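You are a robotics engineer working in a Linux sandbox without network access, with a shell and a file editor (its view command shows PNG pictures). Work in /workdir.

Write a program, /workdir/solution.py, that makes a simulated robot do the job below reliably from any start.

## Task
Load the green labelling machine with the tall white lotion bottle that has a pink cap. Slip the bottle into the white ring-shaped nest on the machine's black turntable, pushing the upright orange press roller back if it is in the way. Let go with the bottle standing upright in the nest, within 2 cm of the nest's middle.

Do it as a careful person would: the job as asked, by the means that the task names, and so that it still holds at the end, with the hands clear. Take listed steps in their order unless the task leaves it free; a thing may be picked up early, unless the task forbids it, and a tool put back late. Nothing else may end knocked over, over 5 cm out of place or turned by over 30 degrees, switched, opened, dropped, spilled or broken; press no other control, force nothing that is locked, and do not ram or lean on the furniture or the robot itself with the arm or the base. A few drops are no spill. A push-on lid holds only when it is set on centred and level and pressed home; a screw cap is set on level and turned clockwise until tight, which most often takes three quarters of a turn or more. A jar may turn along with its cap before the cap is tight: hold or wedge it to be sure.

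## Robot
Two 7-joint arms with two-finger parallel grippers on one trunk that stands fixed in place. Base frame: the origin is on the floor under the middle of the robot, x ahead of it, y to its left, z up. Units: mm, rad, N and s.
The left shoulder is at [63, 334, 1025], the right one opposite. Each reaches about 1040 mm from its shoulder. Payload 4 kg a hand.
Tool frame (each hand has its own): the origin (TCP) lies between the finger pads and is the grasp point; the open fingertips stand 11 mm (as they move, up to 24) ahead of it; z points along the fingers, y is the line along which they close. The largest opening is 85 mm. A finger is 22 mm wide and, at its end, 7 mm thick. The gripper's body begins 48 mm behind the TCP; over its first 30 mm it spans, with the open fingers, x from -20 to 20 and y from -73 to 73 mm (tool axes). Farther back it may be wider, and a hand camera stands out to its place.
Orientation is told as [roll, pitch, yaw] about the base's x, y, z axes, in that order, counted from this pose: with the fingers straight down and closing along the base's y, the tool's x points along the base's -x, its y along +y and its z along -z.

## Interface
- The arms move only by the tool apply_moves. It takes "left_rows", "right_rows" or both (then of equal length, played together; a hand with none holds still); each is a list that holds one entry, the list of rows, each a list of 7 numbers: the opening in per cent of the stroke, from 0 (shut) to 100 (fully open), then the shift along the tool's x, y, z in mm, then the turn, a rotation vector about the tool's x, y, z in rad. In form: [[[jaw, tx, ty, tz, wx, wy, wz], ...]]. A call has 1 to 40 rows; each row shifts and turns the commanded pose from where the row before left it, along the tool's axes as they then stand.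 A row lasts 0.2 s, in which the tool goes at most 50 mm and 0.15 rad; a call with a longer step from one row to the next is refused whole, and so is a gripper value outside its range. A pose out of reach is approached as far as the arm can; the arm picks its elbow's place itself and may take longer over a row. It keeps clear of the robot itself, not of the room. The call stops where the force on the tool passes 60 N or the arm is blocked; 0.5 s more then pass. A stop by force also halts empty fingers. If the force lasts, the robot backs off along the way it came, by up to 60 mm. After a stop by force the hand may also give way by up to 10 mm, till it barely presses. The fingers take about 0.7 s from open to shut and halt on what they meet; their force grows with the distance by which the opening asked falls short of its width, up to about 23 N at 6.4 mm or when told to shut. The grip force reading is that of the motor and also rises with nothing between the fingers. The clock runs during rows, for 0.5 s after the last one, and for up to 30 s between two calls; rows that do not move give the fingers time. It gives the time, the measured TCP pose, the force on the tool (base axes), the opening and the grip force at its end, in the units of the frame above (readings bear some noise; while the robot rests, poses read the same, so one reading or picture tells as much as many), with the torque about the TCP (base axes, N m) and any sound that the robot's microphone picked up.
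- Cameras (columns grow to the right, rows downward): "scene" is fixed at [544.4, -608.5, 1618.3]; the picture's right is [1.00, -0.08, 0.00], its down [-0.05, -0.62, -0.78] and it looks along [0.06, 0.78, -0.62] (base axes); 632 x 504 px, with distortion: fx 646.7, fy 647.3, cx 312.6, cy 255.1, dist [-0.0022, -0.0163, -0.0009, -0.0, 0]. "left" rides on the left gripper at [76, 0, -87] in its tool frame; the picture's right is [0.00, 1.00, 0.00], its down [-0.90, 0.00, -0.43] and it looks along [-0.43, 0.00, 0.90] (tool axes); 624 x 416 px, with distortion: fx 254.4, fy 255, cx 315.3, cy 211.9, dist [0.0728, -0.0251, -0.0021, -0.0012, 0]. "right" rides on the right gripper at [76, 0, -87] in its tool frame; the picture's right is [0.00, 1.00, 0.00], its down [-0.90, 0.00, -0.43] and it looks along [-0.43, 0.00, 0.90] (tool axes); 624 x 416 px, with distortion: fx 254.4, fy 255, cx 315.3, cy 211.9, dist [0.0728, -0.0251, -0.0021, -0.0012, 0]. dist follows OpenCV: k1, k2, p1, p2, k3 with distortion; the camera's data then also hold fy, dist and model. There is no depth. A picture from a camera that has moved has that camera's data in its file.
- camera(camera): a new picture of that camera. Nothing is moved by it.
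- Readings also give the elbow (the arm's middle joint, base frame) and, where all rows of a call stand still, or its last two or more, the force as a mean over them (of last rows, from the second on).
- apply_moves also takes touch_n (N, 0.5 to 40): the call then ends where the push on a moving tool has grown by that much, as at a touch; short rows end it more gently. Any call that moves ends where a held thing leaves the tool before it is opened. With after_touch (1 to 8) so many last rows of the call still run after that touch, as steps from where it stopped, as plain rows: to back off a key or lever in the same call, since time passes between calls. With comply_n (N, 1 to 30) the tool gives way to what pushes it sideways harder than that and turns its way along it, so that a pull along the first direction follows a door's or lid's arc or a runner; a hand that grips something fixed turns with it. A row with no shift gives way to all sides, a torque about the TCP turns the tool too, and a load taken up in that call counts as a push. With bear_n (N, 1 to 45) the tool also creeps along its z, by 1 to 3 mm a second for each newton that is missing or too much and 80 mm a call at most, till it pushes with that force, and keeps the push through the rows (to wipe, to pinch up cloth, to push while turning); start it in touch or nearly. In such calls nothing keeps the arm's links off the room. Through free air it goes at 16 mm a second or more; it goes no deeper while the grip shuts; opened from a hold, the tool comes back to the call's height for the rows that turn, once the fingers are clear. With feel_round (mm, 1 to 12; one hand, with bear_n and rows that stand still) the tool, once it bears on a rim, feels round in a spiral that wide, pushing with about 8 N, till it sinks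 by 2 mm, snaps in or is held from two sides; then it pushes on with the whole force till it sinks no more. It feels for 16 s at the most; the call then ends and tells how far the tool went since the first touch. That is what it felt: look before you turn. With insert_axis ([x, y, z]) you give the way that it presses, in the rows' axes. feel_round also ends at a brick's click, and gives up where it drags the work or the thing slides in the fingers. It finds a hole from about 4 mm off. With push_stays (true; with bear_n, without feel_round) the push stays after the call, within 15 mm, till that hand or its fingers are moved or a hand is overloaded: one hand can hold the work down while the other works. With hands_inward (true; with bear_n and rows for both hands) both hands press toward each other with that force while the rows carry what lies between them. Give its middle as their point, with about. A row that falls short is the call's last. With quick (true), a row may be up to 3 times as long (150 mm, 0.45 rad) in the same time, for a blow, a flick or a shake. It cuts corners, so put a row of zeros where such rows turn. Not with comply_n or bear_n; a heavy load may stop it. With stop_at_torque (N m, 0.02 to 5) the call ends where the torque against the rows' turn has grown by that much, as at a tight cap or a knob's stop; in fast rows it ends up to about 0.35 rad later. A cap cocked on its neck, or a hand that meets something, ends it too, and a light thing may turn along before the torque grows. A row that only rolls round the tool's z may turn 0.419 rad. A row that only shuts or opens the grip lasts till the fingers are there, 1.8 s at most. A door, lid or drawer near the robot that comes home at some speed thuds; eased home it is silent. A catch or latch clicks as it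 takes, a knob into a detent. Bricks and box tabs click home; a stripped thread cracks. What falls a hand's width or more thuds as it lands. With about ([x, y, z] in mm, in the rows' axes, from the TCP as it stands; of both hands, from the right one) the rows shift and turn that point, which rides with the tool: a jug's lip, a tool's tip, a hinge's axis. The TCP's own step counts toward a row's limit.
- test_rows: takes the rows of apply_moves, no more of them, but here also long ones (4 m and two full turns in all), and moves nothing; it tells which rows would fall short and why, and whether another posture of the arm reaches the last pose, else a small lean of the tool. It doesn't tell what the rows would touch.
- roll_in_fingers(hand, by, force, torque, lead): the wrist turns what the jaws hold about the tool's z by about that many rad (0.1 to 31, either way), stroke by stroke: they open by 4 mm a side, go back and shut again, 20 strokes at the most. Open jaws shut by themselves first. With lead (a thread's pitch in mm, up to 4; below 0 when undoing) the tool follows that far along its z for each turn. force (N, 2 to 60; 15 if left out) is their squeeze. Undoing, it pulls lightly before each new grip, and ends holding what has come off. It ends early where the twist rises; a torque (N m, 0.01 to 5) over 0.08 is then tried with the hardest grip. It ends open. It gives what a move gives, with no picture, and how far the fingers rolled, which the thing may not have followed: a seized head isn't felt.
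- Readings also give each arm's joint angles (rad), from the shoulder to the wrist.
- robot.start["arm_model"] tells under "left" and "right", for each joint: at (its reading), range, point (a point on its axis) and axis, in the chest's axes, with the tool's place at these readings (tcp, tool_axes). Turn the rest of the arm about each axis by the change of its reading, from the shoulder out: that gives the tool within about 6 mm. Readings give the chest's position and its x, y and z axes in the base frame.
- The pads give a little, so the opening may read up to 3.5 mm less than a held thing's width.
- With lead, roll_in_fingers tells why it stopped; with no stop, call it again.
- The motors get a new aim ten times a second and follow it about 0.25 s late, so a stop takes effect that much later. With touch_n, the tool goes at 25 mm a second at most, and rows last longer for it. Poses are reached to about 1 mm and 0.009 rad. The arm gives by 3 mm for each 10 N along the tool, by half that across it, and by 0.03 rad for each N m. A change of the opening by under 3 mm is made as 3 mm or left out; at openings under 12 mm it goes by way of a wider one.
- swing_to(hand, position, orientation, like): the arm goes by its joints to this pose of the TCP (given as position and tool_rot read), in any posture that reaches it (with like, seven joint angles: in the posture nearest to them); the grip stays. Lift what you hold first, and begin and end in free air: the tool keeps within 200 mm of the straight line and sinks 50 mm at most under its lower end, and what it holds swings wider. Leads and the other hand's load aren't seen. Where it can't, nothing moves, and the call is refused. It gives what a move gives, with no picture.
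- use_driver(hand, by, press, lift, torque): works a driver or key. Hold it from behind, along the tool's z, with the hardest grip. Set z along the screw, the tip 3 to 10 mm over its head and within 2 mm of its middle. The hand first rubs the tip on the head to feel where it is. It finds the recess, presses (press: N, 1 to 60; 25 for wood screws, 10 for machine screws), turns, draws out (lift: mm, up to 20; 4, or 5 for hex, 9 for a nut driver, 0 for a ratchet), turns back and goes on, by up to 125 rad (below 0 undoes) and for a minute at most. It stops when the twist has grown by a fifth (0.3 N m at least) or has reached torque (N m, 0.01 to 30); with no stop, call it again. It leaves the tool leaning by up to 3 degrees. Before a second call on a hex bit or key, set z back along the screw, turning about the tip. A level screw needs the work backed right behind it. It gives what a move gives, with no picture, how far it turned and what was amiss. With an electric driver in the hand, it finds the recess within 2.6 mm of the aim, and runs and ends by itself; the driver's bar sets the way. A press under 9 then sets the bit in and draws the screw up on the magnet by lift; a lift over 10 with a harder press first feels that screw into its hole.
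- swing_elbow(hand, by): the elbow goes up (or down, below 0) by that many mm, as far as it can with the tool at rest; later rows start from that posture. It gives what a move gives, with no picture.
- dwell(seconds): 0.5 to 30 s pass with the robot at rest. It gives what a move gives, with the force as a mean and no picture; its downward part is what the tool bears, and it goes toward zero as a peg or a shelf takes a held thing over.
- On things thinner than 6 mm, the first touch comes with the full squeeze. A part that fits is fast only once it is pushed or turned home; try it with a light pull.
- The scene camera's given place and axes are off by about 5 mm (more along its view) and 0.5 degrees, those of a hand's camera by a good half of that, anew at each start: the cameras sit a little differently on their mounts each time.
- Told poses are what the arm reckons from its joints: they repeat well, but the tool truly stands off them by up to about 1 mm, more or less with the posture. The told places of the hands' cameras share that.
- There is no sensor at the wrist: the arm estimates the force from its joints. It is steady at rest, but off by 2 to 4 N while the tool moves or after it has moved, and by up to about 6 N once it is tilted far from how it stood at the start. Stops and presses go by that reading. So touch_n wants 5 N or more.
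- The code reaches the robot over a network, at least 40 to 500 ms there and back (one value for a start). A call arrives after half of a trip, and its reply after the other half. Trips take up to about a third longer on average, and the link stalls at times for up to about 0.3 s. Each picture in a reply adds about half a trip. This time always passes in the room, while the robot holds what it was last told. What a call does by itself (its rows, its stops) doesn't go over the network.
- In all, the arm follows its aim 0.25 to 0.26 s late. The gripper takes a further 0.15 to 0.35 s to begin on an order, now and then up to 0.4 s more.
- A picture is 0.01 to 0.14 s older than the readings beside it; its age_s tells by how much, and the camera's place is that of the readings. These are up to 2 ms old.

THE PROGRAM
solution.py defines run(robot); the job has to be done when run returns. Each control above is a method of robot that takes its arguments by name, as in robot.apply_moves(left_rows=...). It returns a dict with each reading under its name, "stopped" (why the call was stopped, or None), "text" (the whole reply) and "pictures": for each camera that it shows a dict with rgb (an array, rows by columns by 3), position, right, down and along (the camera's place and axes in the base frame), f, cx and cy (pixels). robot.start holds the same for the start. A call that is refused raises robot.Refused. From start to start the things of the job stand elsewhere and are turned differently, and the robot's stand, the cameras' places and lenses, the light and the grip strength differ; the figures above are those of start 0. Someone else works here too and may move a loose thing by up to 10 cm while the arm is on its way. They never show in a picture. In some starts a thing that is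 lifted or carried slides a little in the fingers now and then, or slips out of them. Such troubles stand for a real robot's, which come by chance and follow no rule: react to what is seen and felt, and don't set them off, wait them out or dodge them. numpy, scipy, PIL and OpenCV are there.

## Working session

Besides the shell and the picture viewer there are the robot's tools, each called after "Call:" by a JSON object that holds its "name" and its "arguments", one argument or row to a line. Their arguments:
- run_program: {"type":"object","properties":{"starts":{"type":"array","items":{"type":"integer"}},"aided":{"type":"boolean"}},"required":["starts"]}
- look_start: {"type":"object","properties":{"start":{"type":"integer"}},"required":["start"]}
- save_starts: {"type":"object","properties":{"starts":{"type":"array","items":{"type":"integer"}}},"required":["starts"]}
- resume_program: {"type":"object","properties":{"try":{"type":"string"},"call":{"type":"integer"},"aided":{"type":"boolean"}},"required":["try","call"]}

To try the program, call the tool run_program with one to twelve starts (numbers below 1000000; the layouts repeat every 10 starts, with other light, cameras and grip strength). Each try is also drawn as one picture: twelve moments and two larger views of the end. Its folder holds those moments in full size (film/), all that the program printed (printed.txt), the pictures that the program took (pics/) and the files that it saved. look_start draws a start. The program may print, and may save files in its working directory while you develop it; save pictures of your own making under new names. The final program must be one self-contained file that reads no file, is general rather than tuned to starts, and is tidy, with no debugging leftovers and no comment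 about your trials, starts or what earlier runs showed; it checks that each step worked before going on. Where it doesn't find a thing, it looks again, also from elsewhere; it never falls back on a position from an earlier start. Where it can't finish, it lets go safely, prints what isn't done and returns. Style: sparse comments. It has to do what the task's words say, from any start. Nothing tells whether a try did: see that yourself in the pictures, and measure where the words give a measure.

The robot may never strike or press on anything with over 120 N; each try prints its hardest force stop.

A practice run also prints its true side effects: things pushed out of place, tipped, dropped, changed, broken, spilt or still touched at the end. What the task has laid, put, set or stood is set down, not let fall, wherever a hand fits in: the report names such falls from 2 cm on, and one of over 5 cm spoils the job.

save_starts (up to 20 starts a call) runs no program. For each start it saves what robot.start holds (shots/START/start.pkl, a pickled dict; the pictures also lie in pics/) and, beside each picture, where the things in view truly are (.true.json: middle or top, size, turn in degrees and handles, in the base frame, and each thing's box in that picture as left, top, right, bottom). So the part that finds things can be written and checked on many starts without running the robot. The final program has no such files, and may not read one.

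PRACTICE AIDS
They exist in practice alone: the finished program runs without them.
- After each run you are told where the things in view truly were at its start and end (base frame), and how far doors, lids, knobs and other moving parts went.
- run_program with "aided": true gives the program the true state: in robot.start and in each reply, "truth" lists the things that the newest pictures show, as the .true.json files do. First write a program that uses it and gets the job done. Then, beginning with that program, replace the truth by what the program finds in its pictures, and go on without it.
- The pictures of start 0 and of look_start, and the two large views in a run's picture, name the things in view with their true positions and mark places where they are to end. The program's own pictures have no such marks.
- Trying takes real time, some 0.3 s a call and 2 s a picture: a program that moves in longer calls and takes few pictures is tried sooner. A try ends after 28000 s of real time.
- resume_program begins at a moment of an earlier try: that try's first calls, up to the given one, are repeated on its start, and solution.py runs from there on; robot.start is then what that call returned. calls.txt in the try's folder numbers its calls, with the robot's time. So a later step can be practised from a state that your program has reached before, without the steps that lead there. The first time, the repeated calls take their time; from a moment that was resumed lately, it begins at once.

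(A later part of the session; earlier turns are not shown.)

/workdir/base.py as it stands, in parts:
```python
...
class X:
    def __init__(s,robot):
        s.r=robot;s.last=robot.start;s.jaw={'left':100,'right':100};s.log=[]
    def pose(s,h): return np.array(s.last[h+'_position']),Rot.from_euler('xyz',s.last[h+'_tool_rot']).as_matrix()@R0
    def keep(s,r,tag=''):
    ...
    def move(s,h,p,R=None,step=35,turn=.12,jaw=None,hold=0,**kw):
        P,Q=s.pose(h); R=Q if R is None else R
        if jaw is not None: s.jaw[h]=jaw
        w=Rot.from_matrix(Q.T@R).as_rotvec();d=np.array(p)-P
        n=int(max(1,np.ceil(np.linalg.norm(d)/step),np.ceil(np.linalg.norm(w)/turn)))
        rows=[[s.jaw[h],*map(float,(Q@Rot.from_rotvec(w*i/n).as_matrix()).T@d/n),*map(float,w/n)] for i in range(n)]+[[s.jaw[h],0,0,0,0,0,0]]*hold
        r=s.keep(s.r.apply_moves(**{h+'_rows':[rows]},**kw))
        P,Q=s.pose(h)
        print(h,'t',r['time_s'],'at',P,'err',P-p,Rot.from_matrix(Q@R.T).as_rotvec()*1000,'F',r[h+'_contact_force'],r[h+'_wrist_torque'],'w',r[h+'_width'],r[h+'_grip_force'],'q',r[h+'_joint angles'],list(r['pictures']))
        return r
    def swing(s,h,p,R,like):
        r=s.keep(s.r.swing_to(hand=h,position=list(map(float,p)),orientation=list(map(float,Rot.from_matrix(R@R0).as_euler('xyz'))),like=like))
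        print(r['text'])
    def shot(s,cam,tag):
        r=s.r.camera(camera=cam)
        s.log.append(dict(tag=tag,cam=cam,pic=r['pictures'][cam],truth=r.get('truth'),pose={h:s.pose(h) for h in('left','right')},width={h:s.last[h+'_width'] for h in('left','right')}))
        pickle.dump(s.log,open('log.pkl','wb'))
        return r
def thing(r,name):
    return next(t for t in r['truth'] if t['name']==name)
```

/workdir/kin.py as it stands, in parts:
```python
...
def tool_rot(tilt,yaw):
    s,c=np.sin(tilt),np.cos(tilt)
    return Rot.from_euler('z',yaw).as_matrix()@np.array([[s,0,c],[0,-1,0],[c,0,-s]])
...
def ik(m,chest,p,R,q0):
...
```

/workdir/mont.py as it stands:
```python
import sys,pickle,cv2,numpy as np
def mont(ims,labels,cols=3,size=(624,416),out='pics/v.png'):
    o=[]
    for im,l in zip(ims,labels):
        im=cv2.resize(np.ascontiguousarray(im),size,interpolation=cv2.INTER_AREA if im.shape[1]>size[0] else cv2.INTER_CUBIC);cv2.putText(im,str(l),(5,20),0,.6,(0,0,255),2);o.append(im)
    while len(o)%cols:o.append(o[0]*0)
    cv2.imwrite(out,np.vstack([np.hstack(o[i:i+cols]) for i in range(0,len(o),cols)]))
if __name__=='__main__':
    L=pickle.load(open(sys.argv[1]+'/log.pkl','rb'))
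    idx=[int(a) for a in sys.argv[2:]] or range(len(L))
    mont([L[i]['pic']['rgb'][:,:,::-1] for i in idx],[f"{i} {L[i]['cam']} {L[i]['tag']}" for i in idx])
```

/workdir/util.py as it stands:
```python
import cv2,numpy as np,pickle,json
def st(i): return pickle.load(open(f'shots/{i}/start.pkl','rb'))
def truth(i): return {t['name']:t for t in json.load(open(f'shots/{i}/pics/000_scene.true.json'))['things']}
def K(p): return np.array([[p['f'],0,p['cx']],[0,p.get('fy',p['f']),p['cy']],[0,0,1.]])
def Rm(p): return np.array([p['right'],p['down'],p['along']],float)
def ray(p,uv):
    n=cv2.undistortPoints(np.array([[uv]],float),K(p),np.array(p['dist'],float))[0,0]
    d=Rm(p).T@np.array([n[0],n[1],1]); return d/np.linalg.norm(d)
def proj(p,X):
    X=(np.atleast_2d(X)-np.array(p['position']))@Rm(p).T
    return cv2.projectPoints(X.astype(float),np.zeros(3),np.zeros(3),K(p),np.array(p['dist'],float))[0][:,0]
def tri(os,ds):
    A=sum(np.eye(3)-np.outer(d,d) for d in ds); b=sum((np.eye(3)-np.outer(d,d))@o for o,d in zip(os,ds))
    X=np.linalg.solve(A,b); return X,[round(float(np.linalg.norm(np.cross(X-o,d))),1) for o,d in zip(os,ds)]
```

View /workdir/pics/v.png

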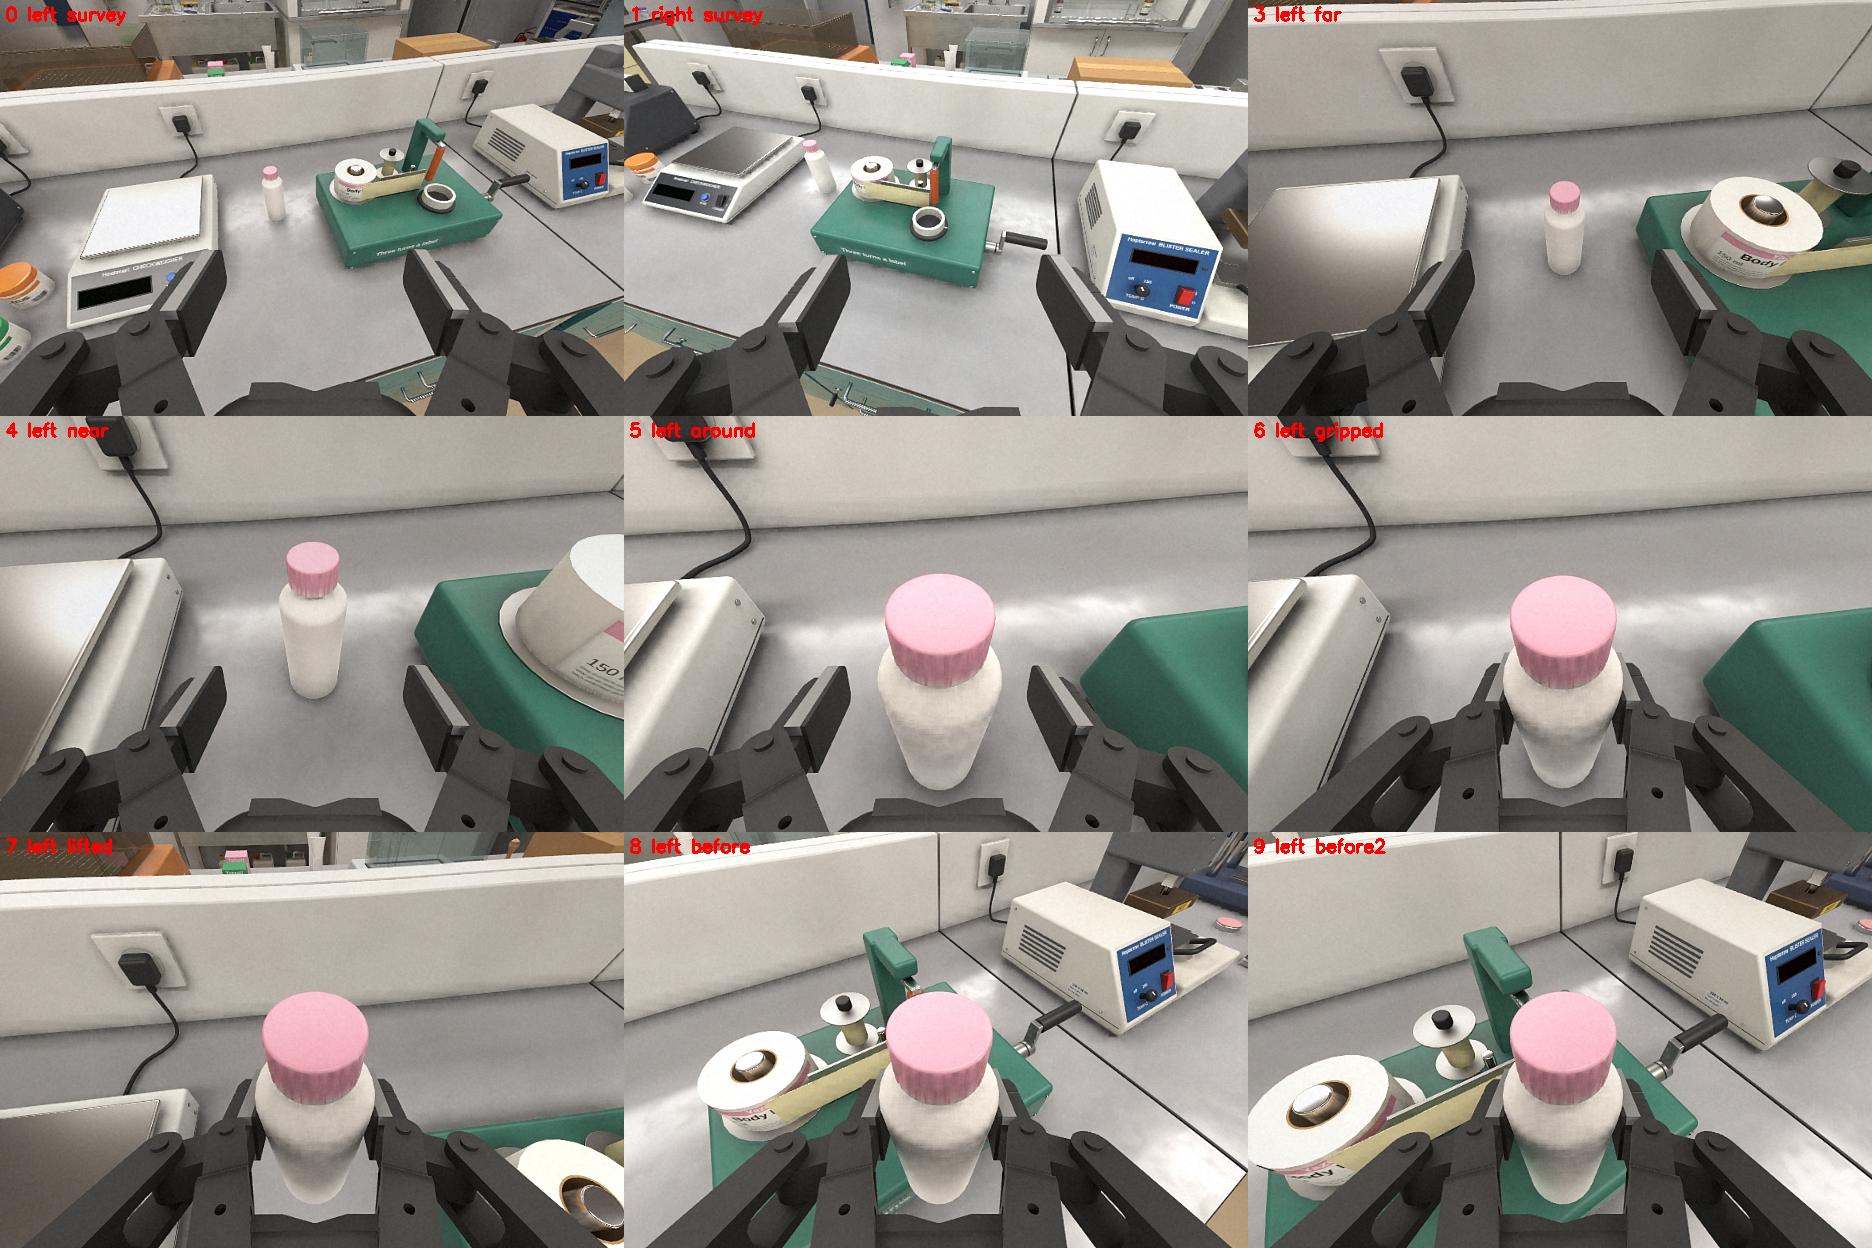

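```bash
cd /workdir; cat > t2.py <<'E'
from util import *
from kin import *
np.set_printoptions(precision=2,suppress=True)
d=st(0);ch=np.array(d['chest position'])
for h,sg in(('left',1),('right',-1)):
    m=d['arm_model'][h]
    for p,t,y in(((560,sg*260,1260),25,-sg*20),((600,sg*260,1250),25,-sg*20),((600,sg*250,1250),30,-sg*20)):
      for seed in([-1.3,.4,-1.5,2,0,.3,0],[-.9,.4,-1.2,2,0,.3,0],[-1.3,.4,-1.5,2,-1,.3,1],[1.3,.4,1.5,2,0,.3,0]):
        q,e,pts=ik(m,ch,np.array(p,float),tool_rot(np.radians(t),np.radians(y)),seed)
        print(h,p,t,q,round(e,4),pts[3],pts[5])
E
python3 t2.py
```

```text
left (560, 260, 1260) 25 [-1.91  0.35 -2.15  1.88  0.15  0.33  0.15] 0.0002 [  -0.51  454.46 1422.43] [ 296.39  355.98 1390.78]
left (560, 260, 1260) 25 [-1.94  0.34 -2.16  1.88  0.09  0.33  0.2 ] 0.0 [  -1.98  449.38 1423.76] [ 296.43  356.03 1390.77]
left (560, 260, 1260) 25 [-2.25  0.24 -2.31  1.88 -0.47  0.38  0.72] 0.0 [ -12.6   394.14 1434.55] [ 296.39  356.   1390.71]
left (560, 260, 1260) 25 [ 2.7   0.19  2.96  1.91 -1.08  0.66  1.23] 0.0 [  -4.87  279.15 1437.76] [ 296.35  355.95 1390.66]
left (600, 260, 1250) 25 [-1.62  0.31 -1.85  1.82  0.13  0.29  0.19] 0.0006 [  40.73  452.38 1427.15] [ 336.34  355.88 1380.74]
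left (600, 260, 1250) 25 [-1.64  0.29 -1.85  1.82  0.03  0.29  0.28] 0.0 [  38.86  445.27 1429.15] [ 336.43  356.04 1380.76]
left (600, 260, 1250) 25 [-1.91  0.14 -1.93  1.82 -0.7   0.37  0.94] 0.0001 [  28.67  376.31 1442.07] [ 336.35  355.97 1380.7 ]
left (600, 260, 1250) 25 [ 2.38  0.11  2.62  1.86 -1.15  0.62  1.29] 0.0001 [  36.68  283.81 1442.71] [ 336.34  355.94 1380.65]
left (600, 250, 1250) 30 [-1.55  0.26 -1.8   1.73  0.11  0.43  0.17] 0.0003 [  48.75  433.83 1432.62] [ 348.07  341.74 1404.71]
left (600, 250, 1250) 30 [-1.59  0.24 -1.8   1.73  0.01  0.43  0.26] 0.0008 [  45.63  422.52 1435.24] [ 347.9  341.6 1404.7]
left (600, 250, 1250) 30 [-1.46 -0.13 -1.23  1.73 -0.99  0.69  1.06] 0.0001 [  43.81  271.51 1441.29] [ 348.08  341.72 1404.65]
left (600, 250, 1250) 30 [ 2.27  0.11  2.47  1.78 -0.91  0.66  1.03] 0.0004 [  41.68  282.05 1442.75] [ 347.99  341.76 1404.57]
right (560, -260, 1260) 25 [-1.91  0.35 -2.15  1.88  0.15  0.33  0.15] 0.0002 [  -0.6  -454.42 1422.44] [ 296.34 -355.87 1390.76]
right (560, -260, 1260) 25 [-1.94  0.34 -2.16  1.88  0.09  0.33  0.2 ] 0.0 [  -2.07 -449.35 1423.77] [ 296.38 -355.92 1390.76]
right (560, -260, 1260) 25 [-2.25  0.24 -2.31  1.88 -0.47  0.38  0.72] 0.0 [ -12.68 -394.12 1434.55] [ 296.37 -355.9  1390.74]
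right (560, -260, 1260) 25 [ 2.7   0.19  2.96  1.91 -1.08  0.66  1.23] 0.0 [  -4.95 -279.13 1437.75] [ 296.35 -355.89 1390.72]
right (600, -260, 1250) 25 [-1.62  0.31 -1.85  1.82  0.13  0.29  0.19] 0.0006 [  40.65 -452.35 1427.16] [ 336.29 -355.77 1380.72]
right (600, -260, 1250) 25 [-1.64  0.29 -1.85  1.82  0.03  0.29  0.28] 0.0 [  38.78 -445.25 1429.16] [ 336.38 -355.93 1380.75]
right (600, -260, 1250) 25 [-1.91  0.14 -1.93  1.82 -0.7   0.37  0.94] 0.0001 [  28.59 -376.25 1442.08] [ 336.34 -355.88 1380.74]
right (600, -260, 1250) 25 [ 2.38  0.11  2.62  1.86 -1.15  0.62  1.29] 0.0001 [  36.6  -283.78 1442.71] [ 336.35 -355.89 1380.71]
right (600, -250, 1250) 30 [-1.55  0.26 -1.8   1.73  0.11  0.43  0.17] 0.0003 [  48.66 -433.8  1432.64] [ 348.01 -341.62 1404.69]
right (600, -250, 1250) 30 [-1.58  0.24 -1.8   1.73  0.01  0.43  0.26] 0.0008 [  45.54 -422.51 1435.25] [ 347.85 -341.49 1404.69]
right (600, -250, 1250) 30 [-1.46 -0.13 -1.23  1.73 -0.99  0.69  1.06] 0.0001 [  43.66 -271.85 1441.34] [ 348.09 -341.64 1404.7 ]
right (600, -250, 1250) 30 [ 2.27  0.11  2.47  1.78 -0.91  0.66  1.03] 0.0004 [  41.6  -282.03 1442.74] [ 347.99 -341.68 1404.62]
```

```bash
cd /workdir; python3 - <<'E'
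s=open('base.py').read()
s=s.replace("s.log=[]\n","s.log=[];s.cmd={}\n")
s=s.replace("        P,Q=s.pose(h); R=Q if R is None else R\n","        P,Q=s.cmd.get(h) or s.pose(h); R=Q if R is None else R\n")
s=s.replace("        P,Q=s.pose(h)\n        print(h","        P,Q=s.pose(h)\n        s.cmd[h]=(np.array(p,float),R) if not r['stopped'] and np.linalg.norm(P-p)<4 else None\n        if s.cmd[h] is None: print(r['text'][:300])\n        print(h")
s=s.replace("        print(r['text'])\n    def shot","        s.cmd[h]=None;print(h,r['time_s'],r[h+'_joint angles'])\n    def shot")
s+='''def bot(r):
    t=thing(r,'lotion bottle');print('   bottle',t['centre'],t['tilt'],t['yaw']);return np.array(t['centre'])
'''
open('base.py','w').write(s)
E
cat base.py > solution.py; cat >> solution.py <<'E'
def run(robot):
    x=X(robot);rad=np.radians
    nest=np.array(thing(robot.start,'bottle labeller turntable nest')['top'])
    like=[-1.6,.33,-1.85,1.82,.13,.29,.19]
    x.swing('left',(590,270,1260),tool_rot(rad(25),rad(-20)),like)
    x.swing('right',(590,-270,1260),tool_rot(rad(25),rad(20)),like)
    r=x.shot('left','survey');x.shot('right','survey');x.shot('scene','survey')
    b=bot(r)
    x.move('right',(560,-400,1260),tool_rot(rad(25),rad(30)))
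    h='left';sh=np.array([63,334,1025]);tilt=rad(25)
    yawn=np.arctan2(*(nest-sh)[1::-1]);Rn=tool_rot(tilt,yawn);fn=np.array([np.cos(yawn),np.sin(yawn),0])
    s=nest+[0,0,85]
    x.move(h,s-fn*90+[0,0,90],Rn);r=x.shot(h,'nestfar');bot(r)
    x.move(h,s+[0,0,30],Rn,step=25);r=x.shot(h,'nestover');b=bot(r)
    x.move(h,s-fn*90+[0,0,90],Rn)
    yaw=np.arctan2(*(b-sh)[1::-1]);R=tool_rot(tilt,yaw);f=np.array([np.cos(yaw),np.sin(yaw),0])
    g=b+[0,0,15]
    x.move(h,g-f*110+[0,0,180],R);r=x.shot(h,'far')
    b=bot(r);g=b+[0,0,15]
    x.move(h,g-f*75+[0,0,35],R);r=x.shot(h,'near')
    b=bot(r);g=b+[0,0,15]
    x.move(h,g,R,step=15);bot(x.shot(h,'around'))
    x.move(h,g,R,jaw=0,hold=4);bot(x.shot(h,'gripped'))
    x.move(h,g+[0,0,170],R,step=25);r=x.shot(h,'lifted');bot(r)
    R=Rn;f=fn
    x.move(h,s-f*70+[0,0,70],R,step=25);r=x.shot(h,'before');bot(r)
    x.move(h,s-f*50+[0,0,30],R,step=25);r=x.shot(h,'before2');bot(r)
    x.move(h,s+[0,0,27],R,step=15);r=x.shot(h,'over');b=bot(r);x.shot('right','over')
    if r['truth'] and x.last['left_width']>30 and np.linalg.norm((b-nest)[:2])<8:
        x.move(h,s+[0,0,-4],R,step=3,touch_n=6);r=x.shot(h,'in');b=bot(r);x.shot('right','in')
        p,_=x.pose(h)
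        if b[2]<1056:
            x.move(h,p,R,jaw=100,hold=4);r=x.shot(h,'open')
            x.move(h,p-f*90+[0,0,40],R,step=20);r=x.shot(h,'back');bot(r);x.shot('right','back');x.shot('scene','back')
E
```

```text
(no output)
```

Call:
{"name": "run_program", "arguments": {
  "starts": [1,9],
  "aided": true
}}

```text
start 1: the program ran to its end; ended at 65 s after 37 calls; force stops 0; side effects: none; picture: runs/004_start1/film.png
truly, at the start (base frame, mm): lotion bottle middle [703.0, 135.0, 960.0], turned -66.0 degrees; bottle labeller turntable nest top [759.0, -225.0, 982.0], turned -90.0 degrees; cream pot middle [609.0, 580.0, 921.0], turned -90.0 degrees
truly, at the end (base frame, mm): lotion bottle middle [759.0, -224.0, 1052.0], turned -91.0 degrees; bottle labeller turntable nest top [759.0, -225.0, 982.0], turned -90.0 degrees; bottle labeller press roller middle [806.0, -225.0, 1049.0], slid to -0.0 (shut 0.0, open 26.0); bottle labeller turntable middle [759.0, -225.0, 982.0], turned to -0.0 degrees (shut 0.0, open 360.0); bottle labeller middle [809.0, -180.0, 997.0], turned -90.0 degrees; fitted label roll middle [849.0, -70.0, 1000.0], turned -90.0 degrees; bottle labeller crank middle [759.0, -394.0, 981.0], turned to -0.0 degrees (shut 0.0, open 360.0); blister sealer temp dial middle [732.0, -600.0, 956.0], turned to 0.0 degrees (shut 0.0, open 70.0); narrow labelling cabinet drawer middle [711.0, -205.0, 677.0], slid to 0.0 (shut 0.0, open 360.0); blister sealer power switch middle [740.0, -665.0, 952.0], turned to -0.0 degrees (shut 0.0, open 24.0)
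truly, parts that move: checkweigher power switch turns from 0 (shut) to 24 (open) degrees: -0 at the start, -0 to -0 on the way, -0 at the end; checkweigher tare key slides from 0 (shut) to 3 (open) mm: -0 at the start, -0 to -0 on the way, -0 at the end; checkweigher platter slides from 0 (shut) to 5 (open) mm: 0.5 at the start, 0.5 to 0.5 on the way, 0.5 at the end; bottle labeller press roller slides from 0 (shut) to 26 (open) mm: -0 at the start, -0 to -0 on the way, -0 at the end; bottle labeller turntable turns from 0 (shut) to 360 (open) degrees: -0 at the start, -0 to -0 on the way, -0 at the end; bottle labeller crank turns from 0 (shut) to 360 (open) degrees: -0 at the start, -0 to -0 on the way, -0 at the end; blister sealer power switch turns from 0 (shut) to 24 (open) degrees: -0 at the start, -0 to -0 on the way, -0 at the end; blister sealer temp dial turns from 0 (shut) to 70 (open) degrees: 0 at the start, 0 to 0 on the way, 0 at the end
 -3.3, 1.8] [0.35, 0.53, 0.43] w 85.3 0.1 q [0.757, 0.66, 0.677, 2.042, 0.41, -0.686, -0.646] []
   bottle [703.0, 135.0, 960.0] 0 -66.0
left t 41.1 at [703.5 135.1 975.8] err [0.5 0.1 0.8] [-1.05 -3.38 -0.13] F [-0.4, -3.9, 2.9] [0.41, 0.6, 0.5] w 44.5 27.1 q [0.757, 0.66, 0.677, 2.042, 0.41, -0.686, -0.646] []
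   bottle [703.0, 135.0, 960.0] 0 -66.0
left t 44.0 at [ 703.6  136.  1145.9] err [0.6 1.  0.9] [-1.26 -1.22 -0.95] F [-1.4, -5.2, -0.5] [0.44, 0.55, 0.67] w 44.5 27.1 q [0.511, 0.283, 0.291, 1.805, 0.913, -0.122, -0.953] []
   bottle [703.0, 135.0, 1130.0] 0 -66.0
left t 48.2 at [ 705.5 -180.4 1137.7] err [1.08 0.77 0.7 ] [ 2.64 -4.11  4.05] F [0.1, -3.1, -0.5] [0.36, 0.37, 0.41] w 43.9 26.8 q [0.49, 0.646, -0.323, 1.264, 0.984, 0.183, -0.829] []
   bottle [704.0, -180.0, 1122.0] 0 -91.0
left t 50.1 at [ 721.  -193.1 1098.4] err [0.98 0.59 1.4 ] [ 1.05 -5.4   3.14] F [0.5, -4.8, 0.2] [0.32, 0.62, 0.6] w 43.9 26.8 q [0.585, 0.709, -0.155, 1.253, 1.004, 0.084, -0.92] []
   bottle [720.0, -193.0, 1082.0] 0 -91.0
left t 52.5 at [ 760.  -224.2 1095.2] err [1.  0.8 1.2] [ 1.99 -3.58  4.23] F [-1.2, -2.0, 0.3] [0.28, 0.38, 0.29] w 43.9 26.6 q [0.504, 0.86, -0.386, 1.007, 0.972, 0.244, -0.726] []
   bottle [759.0, -224.0, 1079.0] 0 -91.0
time_s: 56.7
left_position: [759.5, -224.5, 1068.0]
left_tool_rot: [-0.009, 1.14, 2.46]
left_contact_force: [0.2, -1.7, 5.7]
left_wrist_torque: [0.41, 0.8, 0.36]
left_width: 43.9
left_grip_force: 27.5
left_joint angles: [0.559, 0.866, -0.244, 1.059, 0.991, 0.145, -0.833]
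left_elbow: [334.1, 165.1, 1
left t 56.7 at [ 759.5 -224.5 1068. ] err [0.5 0.5 5. ] [-0.54 -6.68  3.24] F [0.2, -1.7, 5.7] [0.41, 0.8, 0.36] w 43.9 27.5 q [0.559, 0.866, -0.244, 1.059, 0.991, 0.145, -0.833] []
   bottle [759.0, -224.0, 1052.0] 0 -91.0
time_s: 60.2
left_position: [759.6, -223.7, 1064.0]
left_tool_rot: [0.008, 1.131, 2.468]
left_contact_force: [2.1, -4.1, 0.8]
left_mean force: [1.19, -3.97, 1.0]
left_wrist_torque: [0.43, 0.74, 0.2]
left_width: 85.3
left_grip_force: 0.1
left_joint angles: [0.534, 0.874, -0.29, 1.054, 0.986, 0.157, -
left t 60.2 at [ 759.6 -223.7 1064. ] err [ 0.1  0.8 -4. ] [-0.48  4.83 -4.17] F [2.1, -4.1, 0.8] [0.43, 0.74, 0.2] w 85.3 0.1 q [0.534, 0.874, -0.29, 1.054, 0.986, 0.157, -0.799] []
left t 62.6 at [ 689.2 -168.7 1107.1] err [-0.13 -0.56 -0.9 ] [ 0.32 -0.95  0.89] F [-0.9, -4.3, 3.3] [0.53, 0.64, 0.52] w 85.3 0.1 q [0.656, 0.602, -0.014, 1.408, 0.948, -0.005, -0.935] []
   bottle [759.0, -224.0, 1052.0] 0 -91.0

start 9: the program ran to its end; ended at 51 s after 28 calls; force stops 0; side effects: pack bottle1 is still touched; picture: runs/004_start9/film.png
truly, at the start (base frame, mm): lotion bottle middle [595.0, -57.0, 960.0], turned -171.0 degrees; bottle labeller turntable nest top [809.0, -225.0, 982.0], turned -90.0 degrees
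truly, at the end (base frame, mm): lotion bottle middle [786.0, -208.0, 1044.0], turned -162.0 degrees; bottle labeller turntable nest top [809.0, -225.0, 982.0], turned -90.0 degrees; bottle labeller press roller middle [856.0, -225.0, 1049.0], slid to -0.0 (shut 0.0, open 26.0); bottle labeller turntable middle [809.0, -225.0, 982.0], turned to -0.0 degrees (shut 0.0, open 360.0); bottle labeller middle [859.0, -180.0, 997.0], turned -90.0 degrees; fitted label roll middle [899.0, -70.0, 1000.0], turned -90.0 degrees; bottle labeller crank middle [809.0, -394.0, 981.0], turned to -0.0 degrees (shut 0.0, open 360.0); blister sealer temp dial middle [782.0, -600.0, 956.0], turned to 0.0 degrees (shut 0.0, open 70.0); narrow labelling cabinet drawer middle [761.0, -205.0, 677.0], slid to 0.0 (shut 0.0, open 360.0)
truly, parts that move: checkweigher power switch turns from 0 (shut) to 24 (open) degrees: -0 at the start, -0 to -0 on the way, -0 at the end; checkweigher tare key slides from 0 (shut) to 3 (open) mm: -0 at the start, -0 to -0 on the way, -0 at the end; bottle labeller press roller slides from 0 (shut) to 26 (open) mm: -0 at the start, -0 to -0 on the way, -0 at the end; bottle labeller turntable turns from 0 (shut) to 360 (open) degrees: -0 at the start, -0 to -0 on the way, -0 at the end; bottle labeller crank turns from 0 (shut) to 360 (open) degrees: -0 at the start, -0 to -0 on the way, -0 at the end; blister sealer temp dial turns from 0 (shut) to 70 (open) degrees: 0 at the start, 0 to 0 on the way, 0 at the end; narrow labelling cabinet drawer slides from 0 (shut) to 360 (open) mm: 0 at the start, 0 to 0 on the way, 0 at the end; narrow labelling cabinet key turns from 0 (shut) to 90 (open) degrees: -0 at the start, -0 to -0 on the way, -0 at the end
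0.0 q [0.468, 0.681, -0.332, 1.138, 0.717, 0.257, -0.546] []
left t 30.6 at [ 506.     7.9 1154.5] err [-0.36 -0.24 -0.5 ] [ 0.11 -1.99 -2.07] F [2.5, -0.7, -1.4] [0.15, 0.07, -0.04] w 85.3 0.1 q [0.946, -0.01, 0.335, 2.117, 0.183, -0.101, -0.168] []
   bottle [595.0, -57.0, 960.0] 0 -171.0
left t 32.9 at [ 534.4  -11.7 1008.7] err [-0.17  0.88 -1.3 ] [ 1.98 -0.88  0.75] F [2.5, -0.5, -0.8] [0.06, 0.23, 0.08] w 85.3 0.0 q [0.888, 0.384, 0.351, 2.279, 0.194, -0.654, -0.241] []
   bottle [595.0, -57.0, 960.0] 0 -171.0
left t 35.6 at [595.2 -57.2 973.9] err [ 0.2 -0.2 -1.1] [ 1.98 -0.88  0.75] F [1.4, 0.2, -1.1] [-0.11, 0.14, -0.01] w 85.3 0.1 q [0.845, 0.579, 0.312, 2.072, 0.195, -0.644, -0.286] []
   bottle [595.0, -57.0, 960.0] 0 -171.0
left t 38.9 at [594.9 -56.6 974.5] err [-0.1  0.4 -0.5] [ 1.98 -0.88 -0.25] F [1.0, 0.9, -0.6] [-0.13, 0.17, -0.07] w 44.3 19.5 q [0.845, 0.578, 0.312, 2.073, 0.197, -0.644, -0.286] []
   bottle [595.0, -57.0, 960.0] 0 -171.0
left t 41.8 at [ 595.5  -56.5 1144.2] err [ 0.5  0.5 -0.8] [ 2.66 -1.39  1.56] F [1.3, -0.9, -4.1] [-0.02, -0.04, 0.01] w 44.3 22.9 q [0.689, 0.257, 0.089, 1.838, 0.384, -0.093, -0.387] []
   bottle [594.0, -56.0, 1093.0] 0 -170.0
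left t 45.2 at [ 752.9 -182.7 1135.4] err [-0.08  0.32 -1.6 ] [-0.82  2.44  0.95] F [2.2, -0.3, -3.7] [-0.12, 0.12, -0.14] w 44.3 22.8 q [0.532, 0.73, -0.211, 1.091, 0.497, 0.216, -0.382] []
   bottle [751.0, -182.0, 1084.0] 0 -171.0
time_s: 47.0
left_position: [768.0, -194.1, 1103.3]
left_tool_rot: [-0.002, 1.138, 2.498]
left_contact_force: [-0.8, 1.7, 4.0]
left_wrist_torque: [0.09, 0.31, 0.11]
left_width: 44.3
left_grip_force: 22.6
left_joint angles: [0.557, 0.798, -0.169, 1.059, 0.497, 0.168, -0.396]
left_elbow: [318.0, 176.0
left t 47.0 at [ 768.  -194.1 1103.3] err [-0.99  0.92  6.3 ] [-1.45 -3.33  1.29] F [-0.8, 1.7, 4.0] [0.09, 0.31, 0.11] w 44.3 22.6 q [0.557, 0.798, -0.169, 1.059, 0.497, 0.168, -0.396] []
   bottle [767.0, -193.0, 1052.0] 1 -171.0
time_s: 49.4
left_position: [808.9, -224.9, 1086.1]
left_tool_rot: [0.002, 1.119, 2.501]
left_contact_force: [-0.2, 1.6, -0.3]
left_wrist_torque: [0.14, 0.38, 0.07]
left_width: 44.0
left_grip_force: 22.4
left_joint angles: [0.543, 0.97, -0.276, 0.761, 0.49, 0.325, -0.29]
left_elbow: [359.1, 156.0, 1
left t 49.4 at [ 808.9 -224.9 1086.1] err [-0.1  0.1 -7.9] [ 8.57 12.9   0.67] F [-0.2, 1.6, -0.3] [0.14, 0.38, 0.07] w 44.0 22.4 q [0.543, 0.97, -0.276, 0.761, 0.49, 0.325, -0.29] []
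   bottle [786.0, -208.0, 1044.0] 33 -162.0
```

```bash
cd /workdir; cut -c1-200 runs/004_start9/printed.txt | head -12; python3 - <<'E'
from mont import *
A=pickle.load(open('runs/004_start9/log.pkl','rb'));B=pickle.load(open('runs/004_start1/log.pkl','rb'))
L=[A[i] for i in (0,1,4,8,9,11)]+[B[i] for i in (12,13,14,15,17,18)]
mont([l['pic']['rgb'][:,:,::-1] for l in L],[l['cam']+' '+l['tag'] for l in L])
E
```

```text
left 7.5 [-1.714, 0.332, -1.939, 1.815, 0.119, 0.326, 0.209]
right 15.7 [-1.696, 0.346, -1.932, 1.817, 0.159, 0.325, 0.176]
   bottle [595.0, -57.0, 960.0] 0 -171.0
right t 18.8 at [ 559.7 -400.2 1260.9] err [-0.3 -0.2  0.9] [-3.01 -2.38  3.84] F [-1.1, -0.3, -2.5] [0.3, -0.3, -0.06] w 85.3 0.1 q [-1.67, 0.768, -1.93, 1.662, 0.284, 0.681, 0.483] []
left t 22.7 at [ 736.9 -170.5 1156.5] err [-0.08  0.53 -0.5 ] [ 6.15 -0.3   3.35] F [1.3, 0.4, -2.3] [-0.16, -0.1, -0.04] w 85.3 0.0 q [0.461, 0.681, -0.347, 1.136, 0.74, 0.267, -0.559] []
   bottle [595.0, -57.0, 960.0] 0 -171.0
left t 25.3 at [ 808.5 -224.7 1095. ] err [-0.5  0.3 -2. ] [5.13 0.47 2.63] F [2.5, -0.4, -2.8] [-0.11, 0.01, -0.06] w 85.3 0.0 q [0.503, 0.977, -0.41, 0.761, 0.728, 0.349, -0.424] []
   bottle [595.0, -57.0, 960.0] 0 -171.0
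left t 27.5 at [ 736.9 -170.7 1155.5] err [-0.08  0.33 -1.5 ] [ 3.92 -1.13  1.63] F [3.0, -1.1, -1.6] [-0.02, 0.05, -0.09] w 85.3 0.0 q [0.468, 0.681, -0.332, 1.138, 0.717, 0.257, -0.546] []
left t 30.6 at [ 506.     7.9 1154.5] err [-0.36 -0.24 -0.5 ] [ 0.11 -1.99 -2.07] F [2.5, -0.7, -1.4] [0.15, 0.07, -0.04] w 85.3 0.1 q [0.946, -0.01, 0.335, 2.117, 0.183, -0.101, -0.168] []
   bottle [595.0, -57.0, 960.0] 0 -171.0
left t 32.9 at [ 534.4  -11.7 1008.7] err [-0.17  0.88 -1.3 ] [ 1.98 -0.88  0.75] F [2.5, -0.5, -0.8] [0.06, 0.23, 0.08] w 85.3 0.0 q [0.888, 0.384, 0.351, 2.279, 0.194, -0.654, -0.241] []
```

View /workdir/pics/v.png

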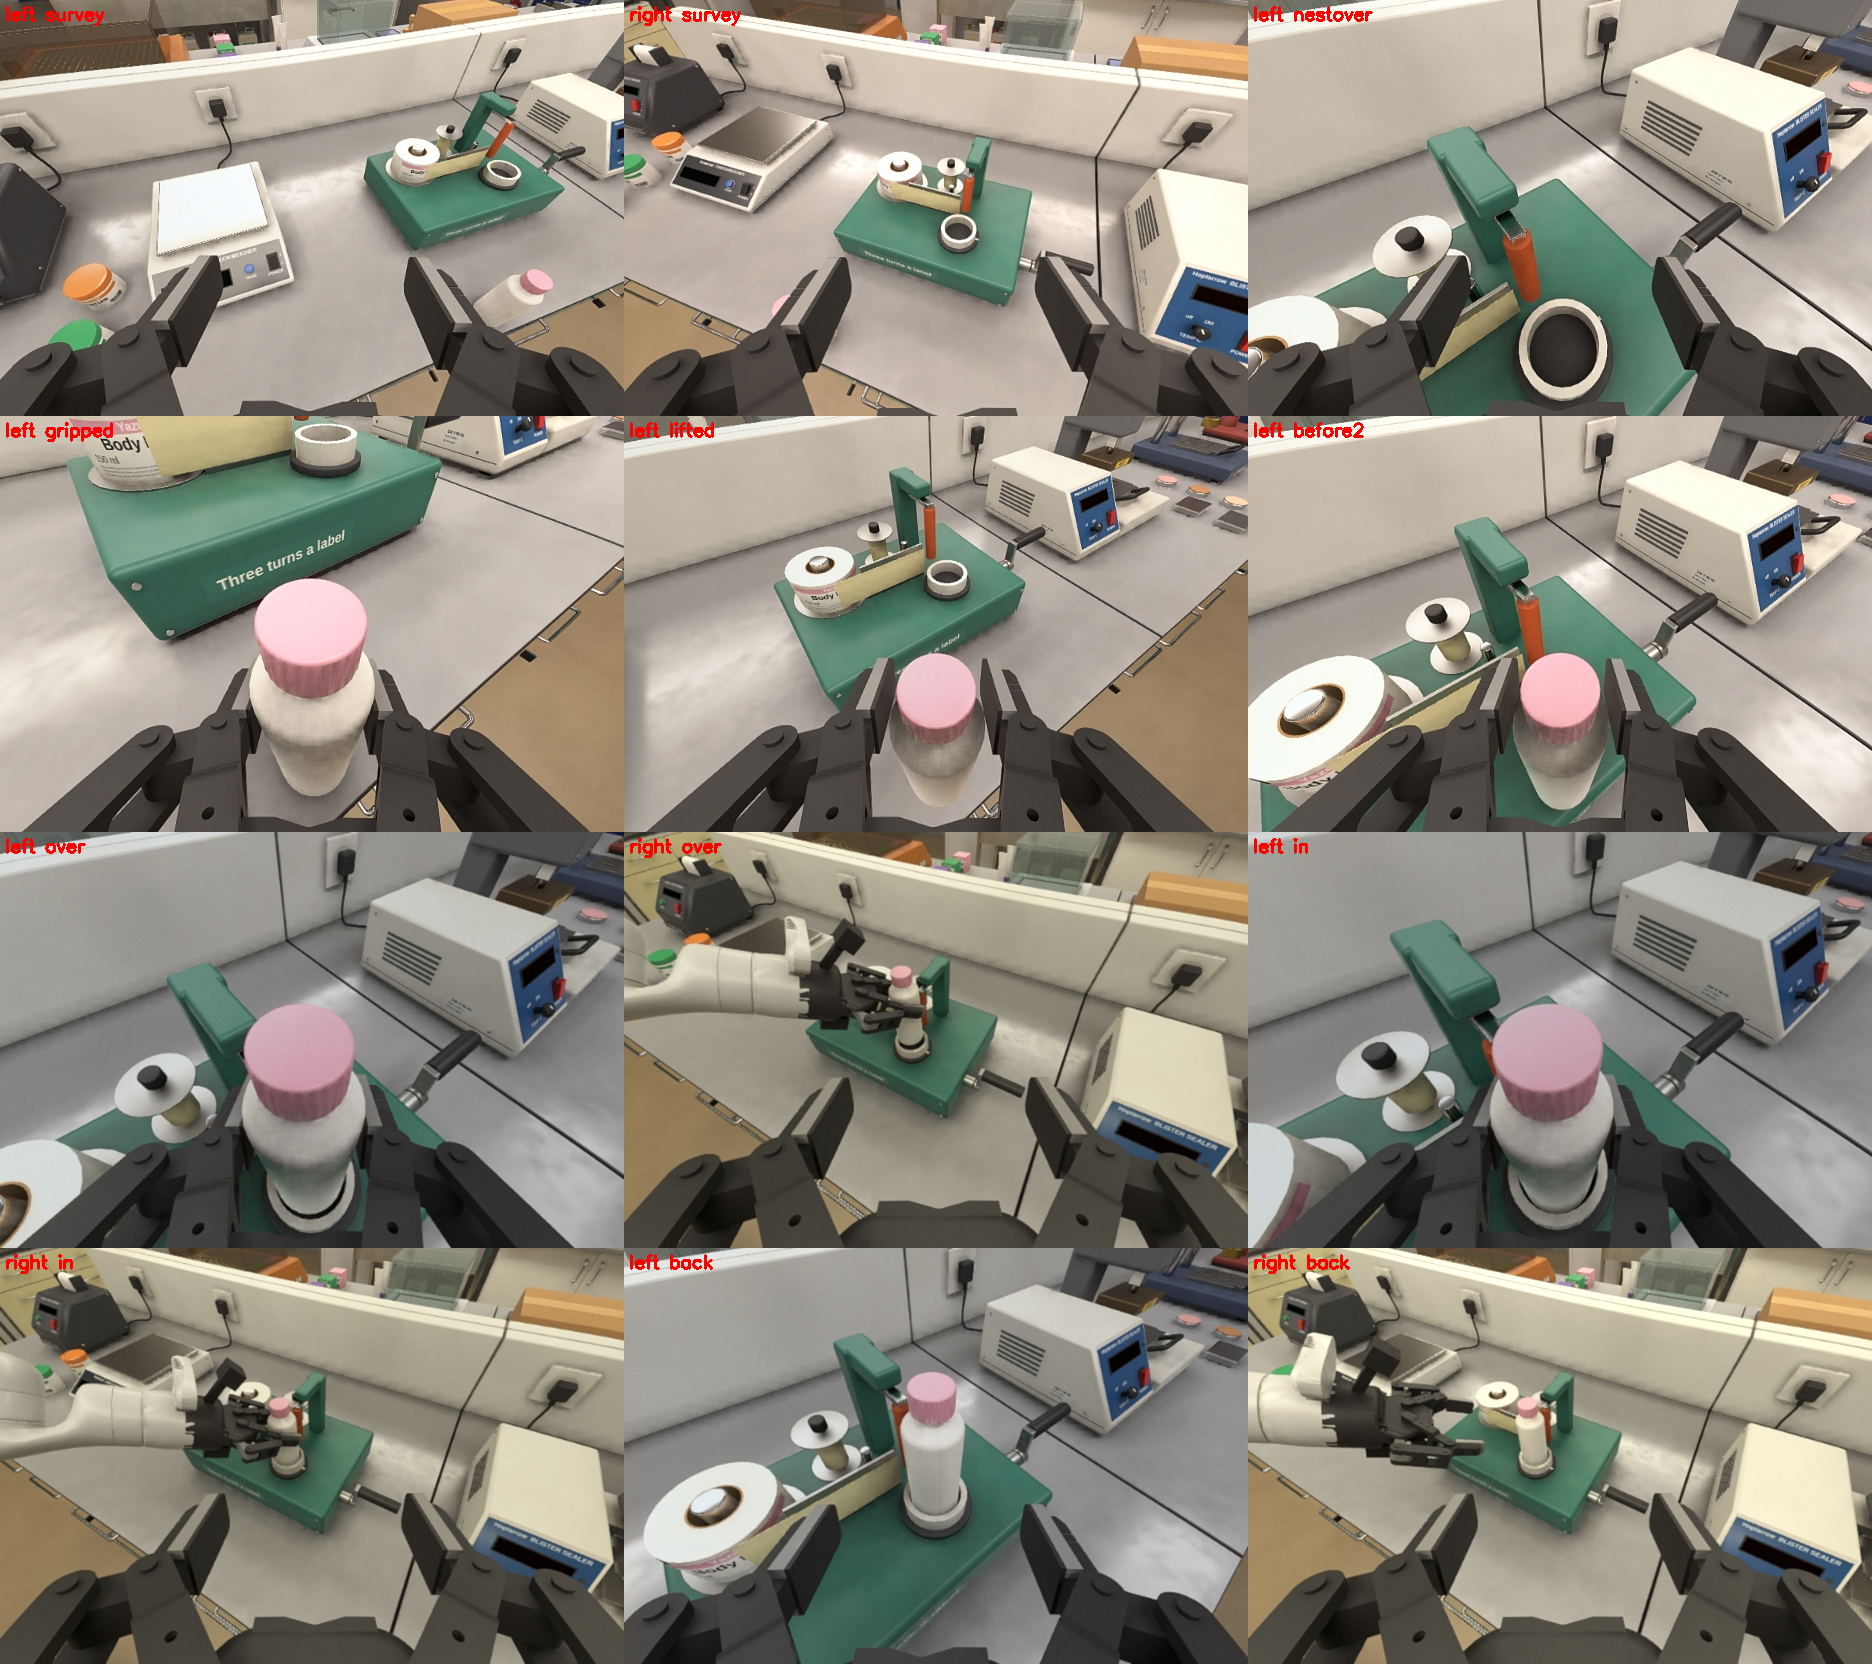

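```bash
cd /workdir; python3 - <<'E'
s=open('base.py').read()
s=s.replace("        if s.cmd[h] is None: print(r['text'][:300])\n","        if r['stopped'] or 'note' in r['text'] or s.cmd[h] is None: print([l for l in r['text'].split('\\n') if not l.startswith(('left_','right_','chest','time_s'))])\n")
s=s.replace("""        print(h,'t',r['time_s'],'at',P,'err',P-p,Rot.from_matrix(Q@R.T).as_rotvec()*1000,'F',r[h+'_contact_force'],r[h+'_wrist_torque'],'w',r[h+'_width'],r[h+'_grip_force'],'q',r[h+'_joint angles'],list(r['pictures']))""","""        print(h,r['time_s'],P,'err',P-p,'F',r[h+'_contact_force'],'w',r[h+'_width'],r[h+'_grip_force'],'q',r[h+'_joint angles'])""")
open('base.py','w').write(s)
E
cat base.py > solution.py; cat >> solution.py <<'E'
def run(robot):
    x=X(robot);rad=np.radians
    nest=np.array(thing(robot.start,'bottle labeller turntable nest')['top'])
    like=[-1.6,.33,-1.85,1.82,.13,.29,.19]
    x.swing('left',(590,270,1260),tool_rot(rad(25),rad(-20)),like)
    x.swing('right',(590,-270,1260),tool_rot(rad(25),rad(20)),like)
    r=x.shot('left','survey');x.shot('right','survey');x.shot('scene','survey')
    b=bot(r)
    h='left';sh=np.array([63,334,1025]);tilt=rad(25)
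    yawn=np.arctan2(*(nest-sh)[1::-1]);Rn=tool_rot(tilt,yawn);fn=np.array([np.cos(yawn),np.sin(yawn),0])
    x.move('right',(560,-400,1260),tool_rot(rad(25),rad(30)))
    s=nest+[0,0,72]
    x.move(h,s-fn*70+[0,0,110],Rn);r=x.shot(h,'nestfar');bot(r)
    x.move(h,s-fn*20+[0,0,45],Rn,step=25);r=x.shot(h,'nestover');b=bot(r)
    x.move(h,s-fn*70+[0,0,110],Rn)
    yaw=np.arctan2(*(b-sh)[1::-1]);R=tool_rot(tilt,yaw);f=np.array([np.cos(yaw),np.sin(yaw),0])
    g=b+[0,0,2]
    x.move(h,g-f*90+[0,0,190],R);r=x.shot(h,'far')
    b=bot(r);g=b+[0,0,2]
    x.move(h,g-f*75+[0,0,35],R);r=x.shot(h,'near')
    b=bot(r);g=b+[0,0,2]
    x.move(h,g,R,step=15);bot(x.shot(h,'around'))
    x.move(h,g,R,jaw=0,hold=4);bot(x.shot(h,'gripped'))
    def off(tag):
        b=bot(x.shot(h,tag));o=x.pose(h)[0]-b;print('   OFF',tag,o);return o
    x.move(h,g+[0,0,180],R,step=25);o=off('lifted')
    if x.last['left_width']<35 or np.linalg.norm(o)>65:
        x.shot('right','lost');x.shot('scene','lost');return
    R=Rn;f=fn;c=nest+[0,0,70]
    for tag,d in (('before',-f*70+[0,0,80]),('before2',-f*50+[0,0,35]),('over',np.array([0,0,35])),('over2',np.array([0,0,26]))):
        x.move(h,c+o+d,R,step=25);o=off(tag)
        if x.last['left_width']<35 or np.linalg.norm(o)>65:
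            x.shot('right','lost');x.shot('scene','lost');return
    x.move(h,c+o+[0,0,-4],R,step=3,touch_n=6);r=x.shot(h,'in');b=bot(r)
    p,_=x.pose(h)
    if b[2]<1056:
        x.move(h,p,R,jaw=75,hold=4)
        x.move(h,p-f*90+[0,0,40],R,step=20);r=x.shot(h,'back');bot(r);x.shot('right','back')
E
```

```text
(no output)
```

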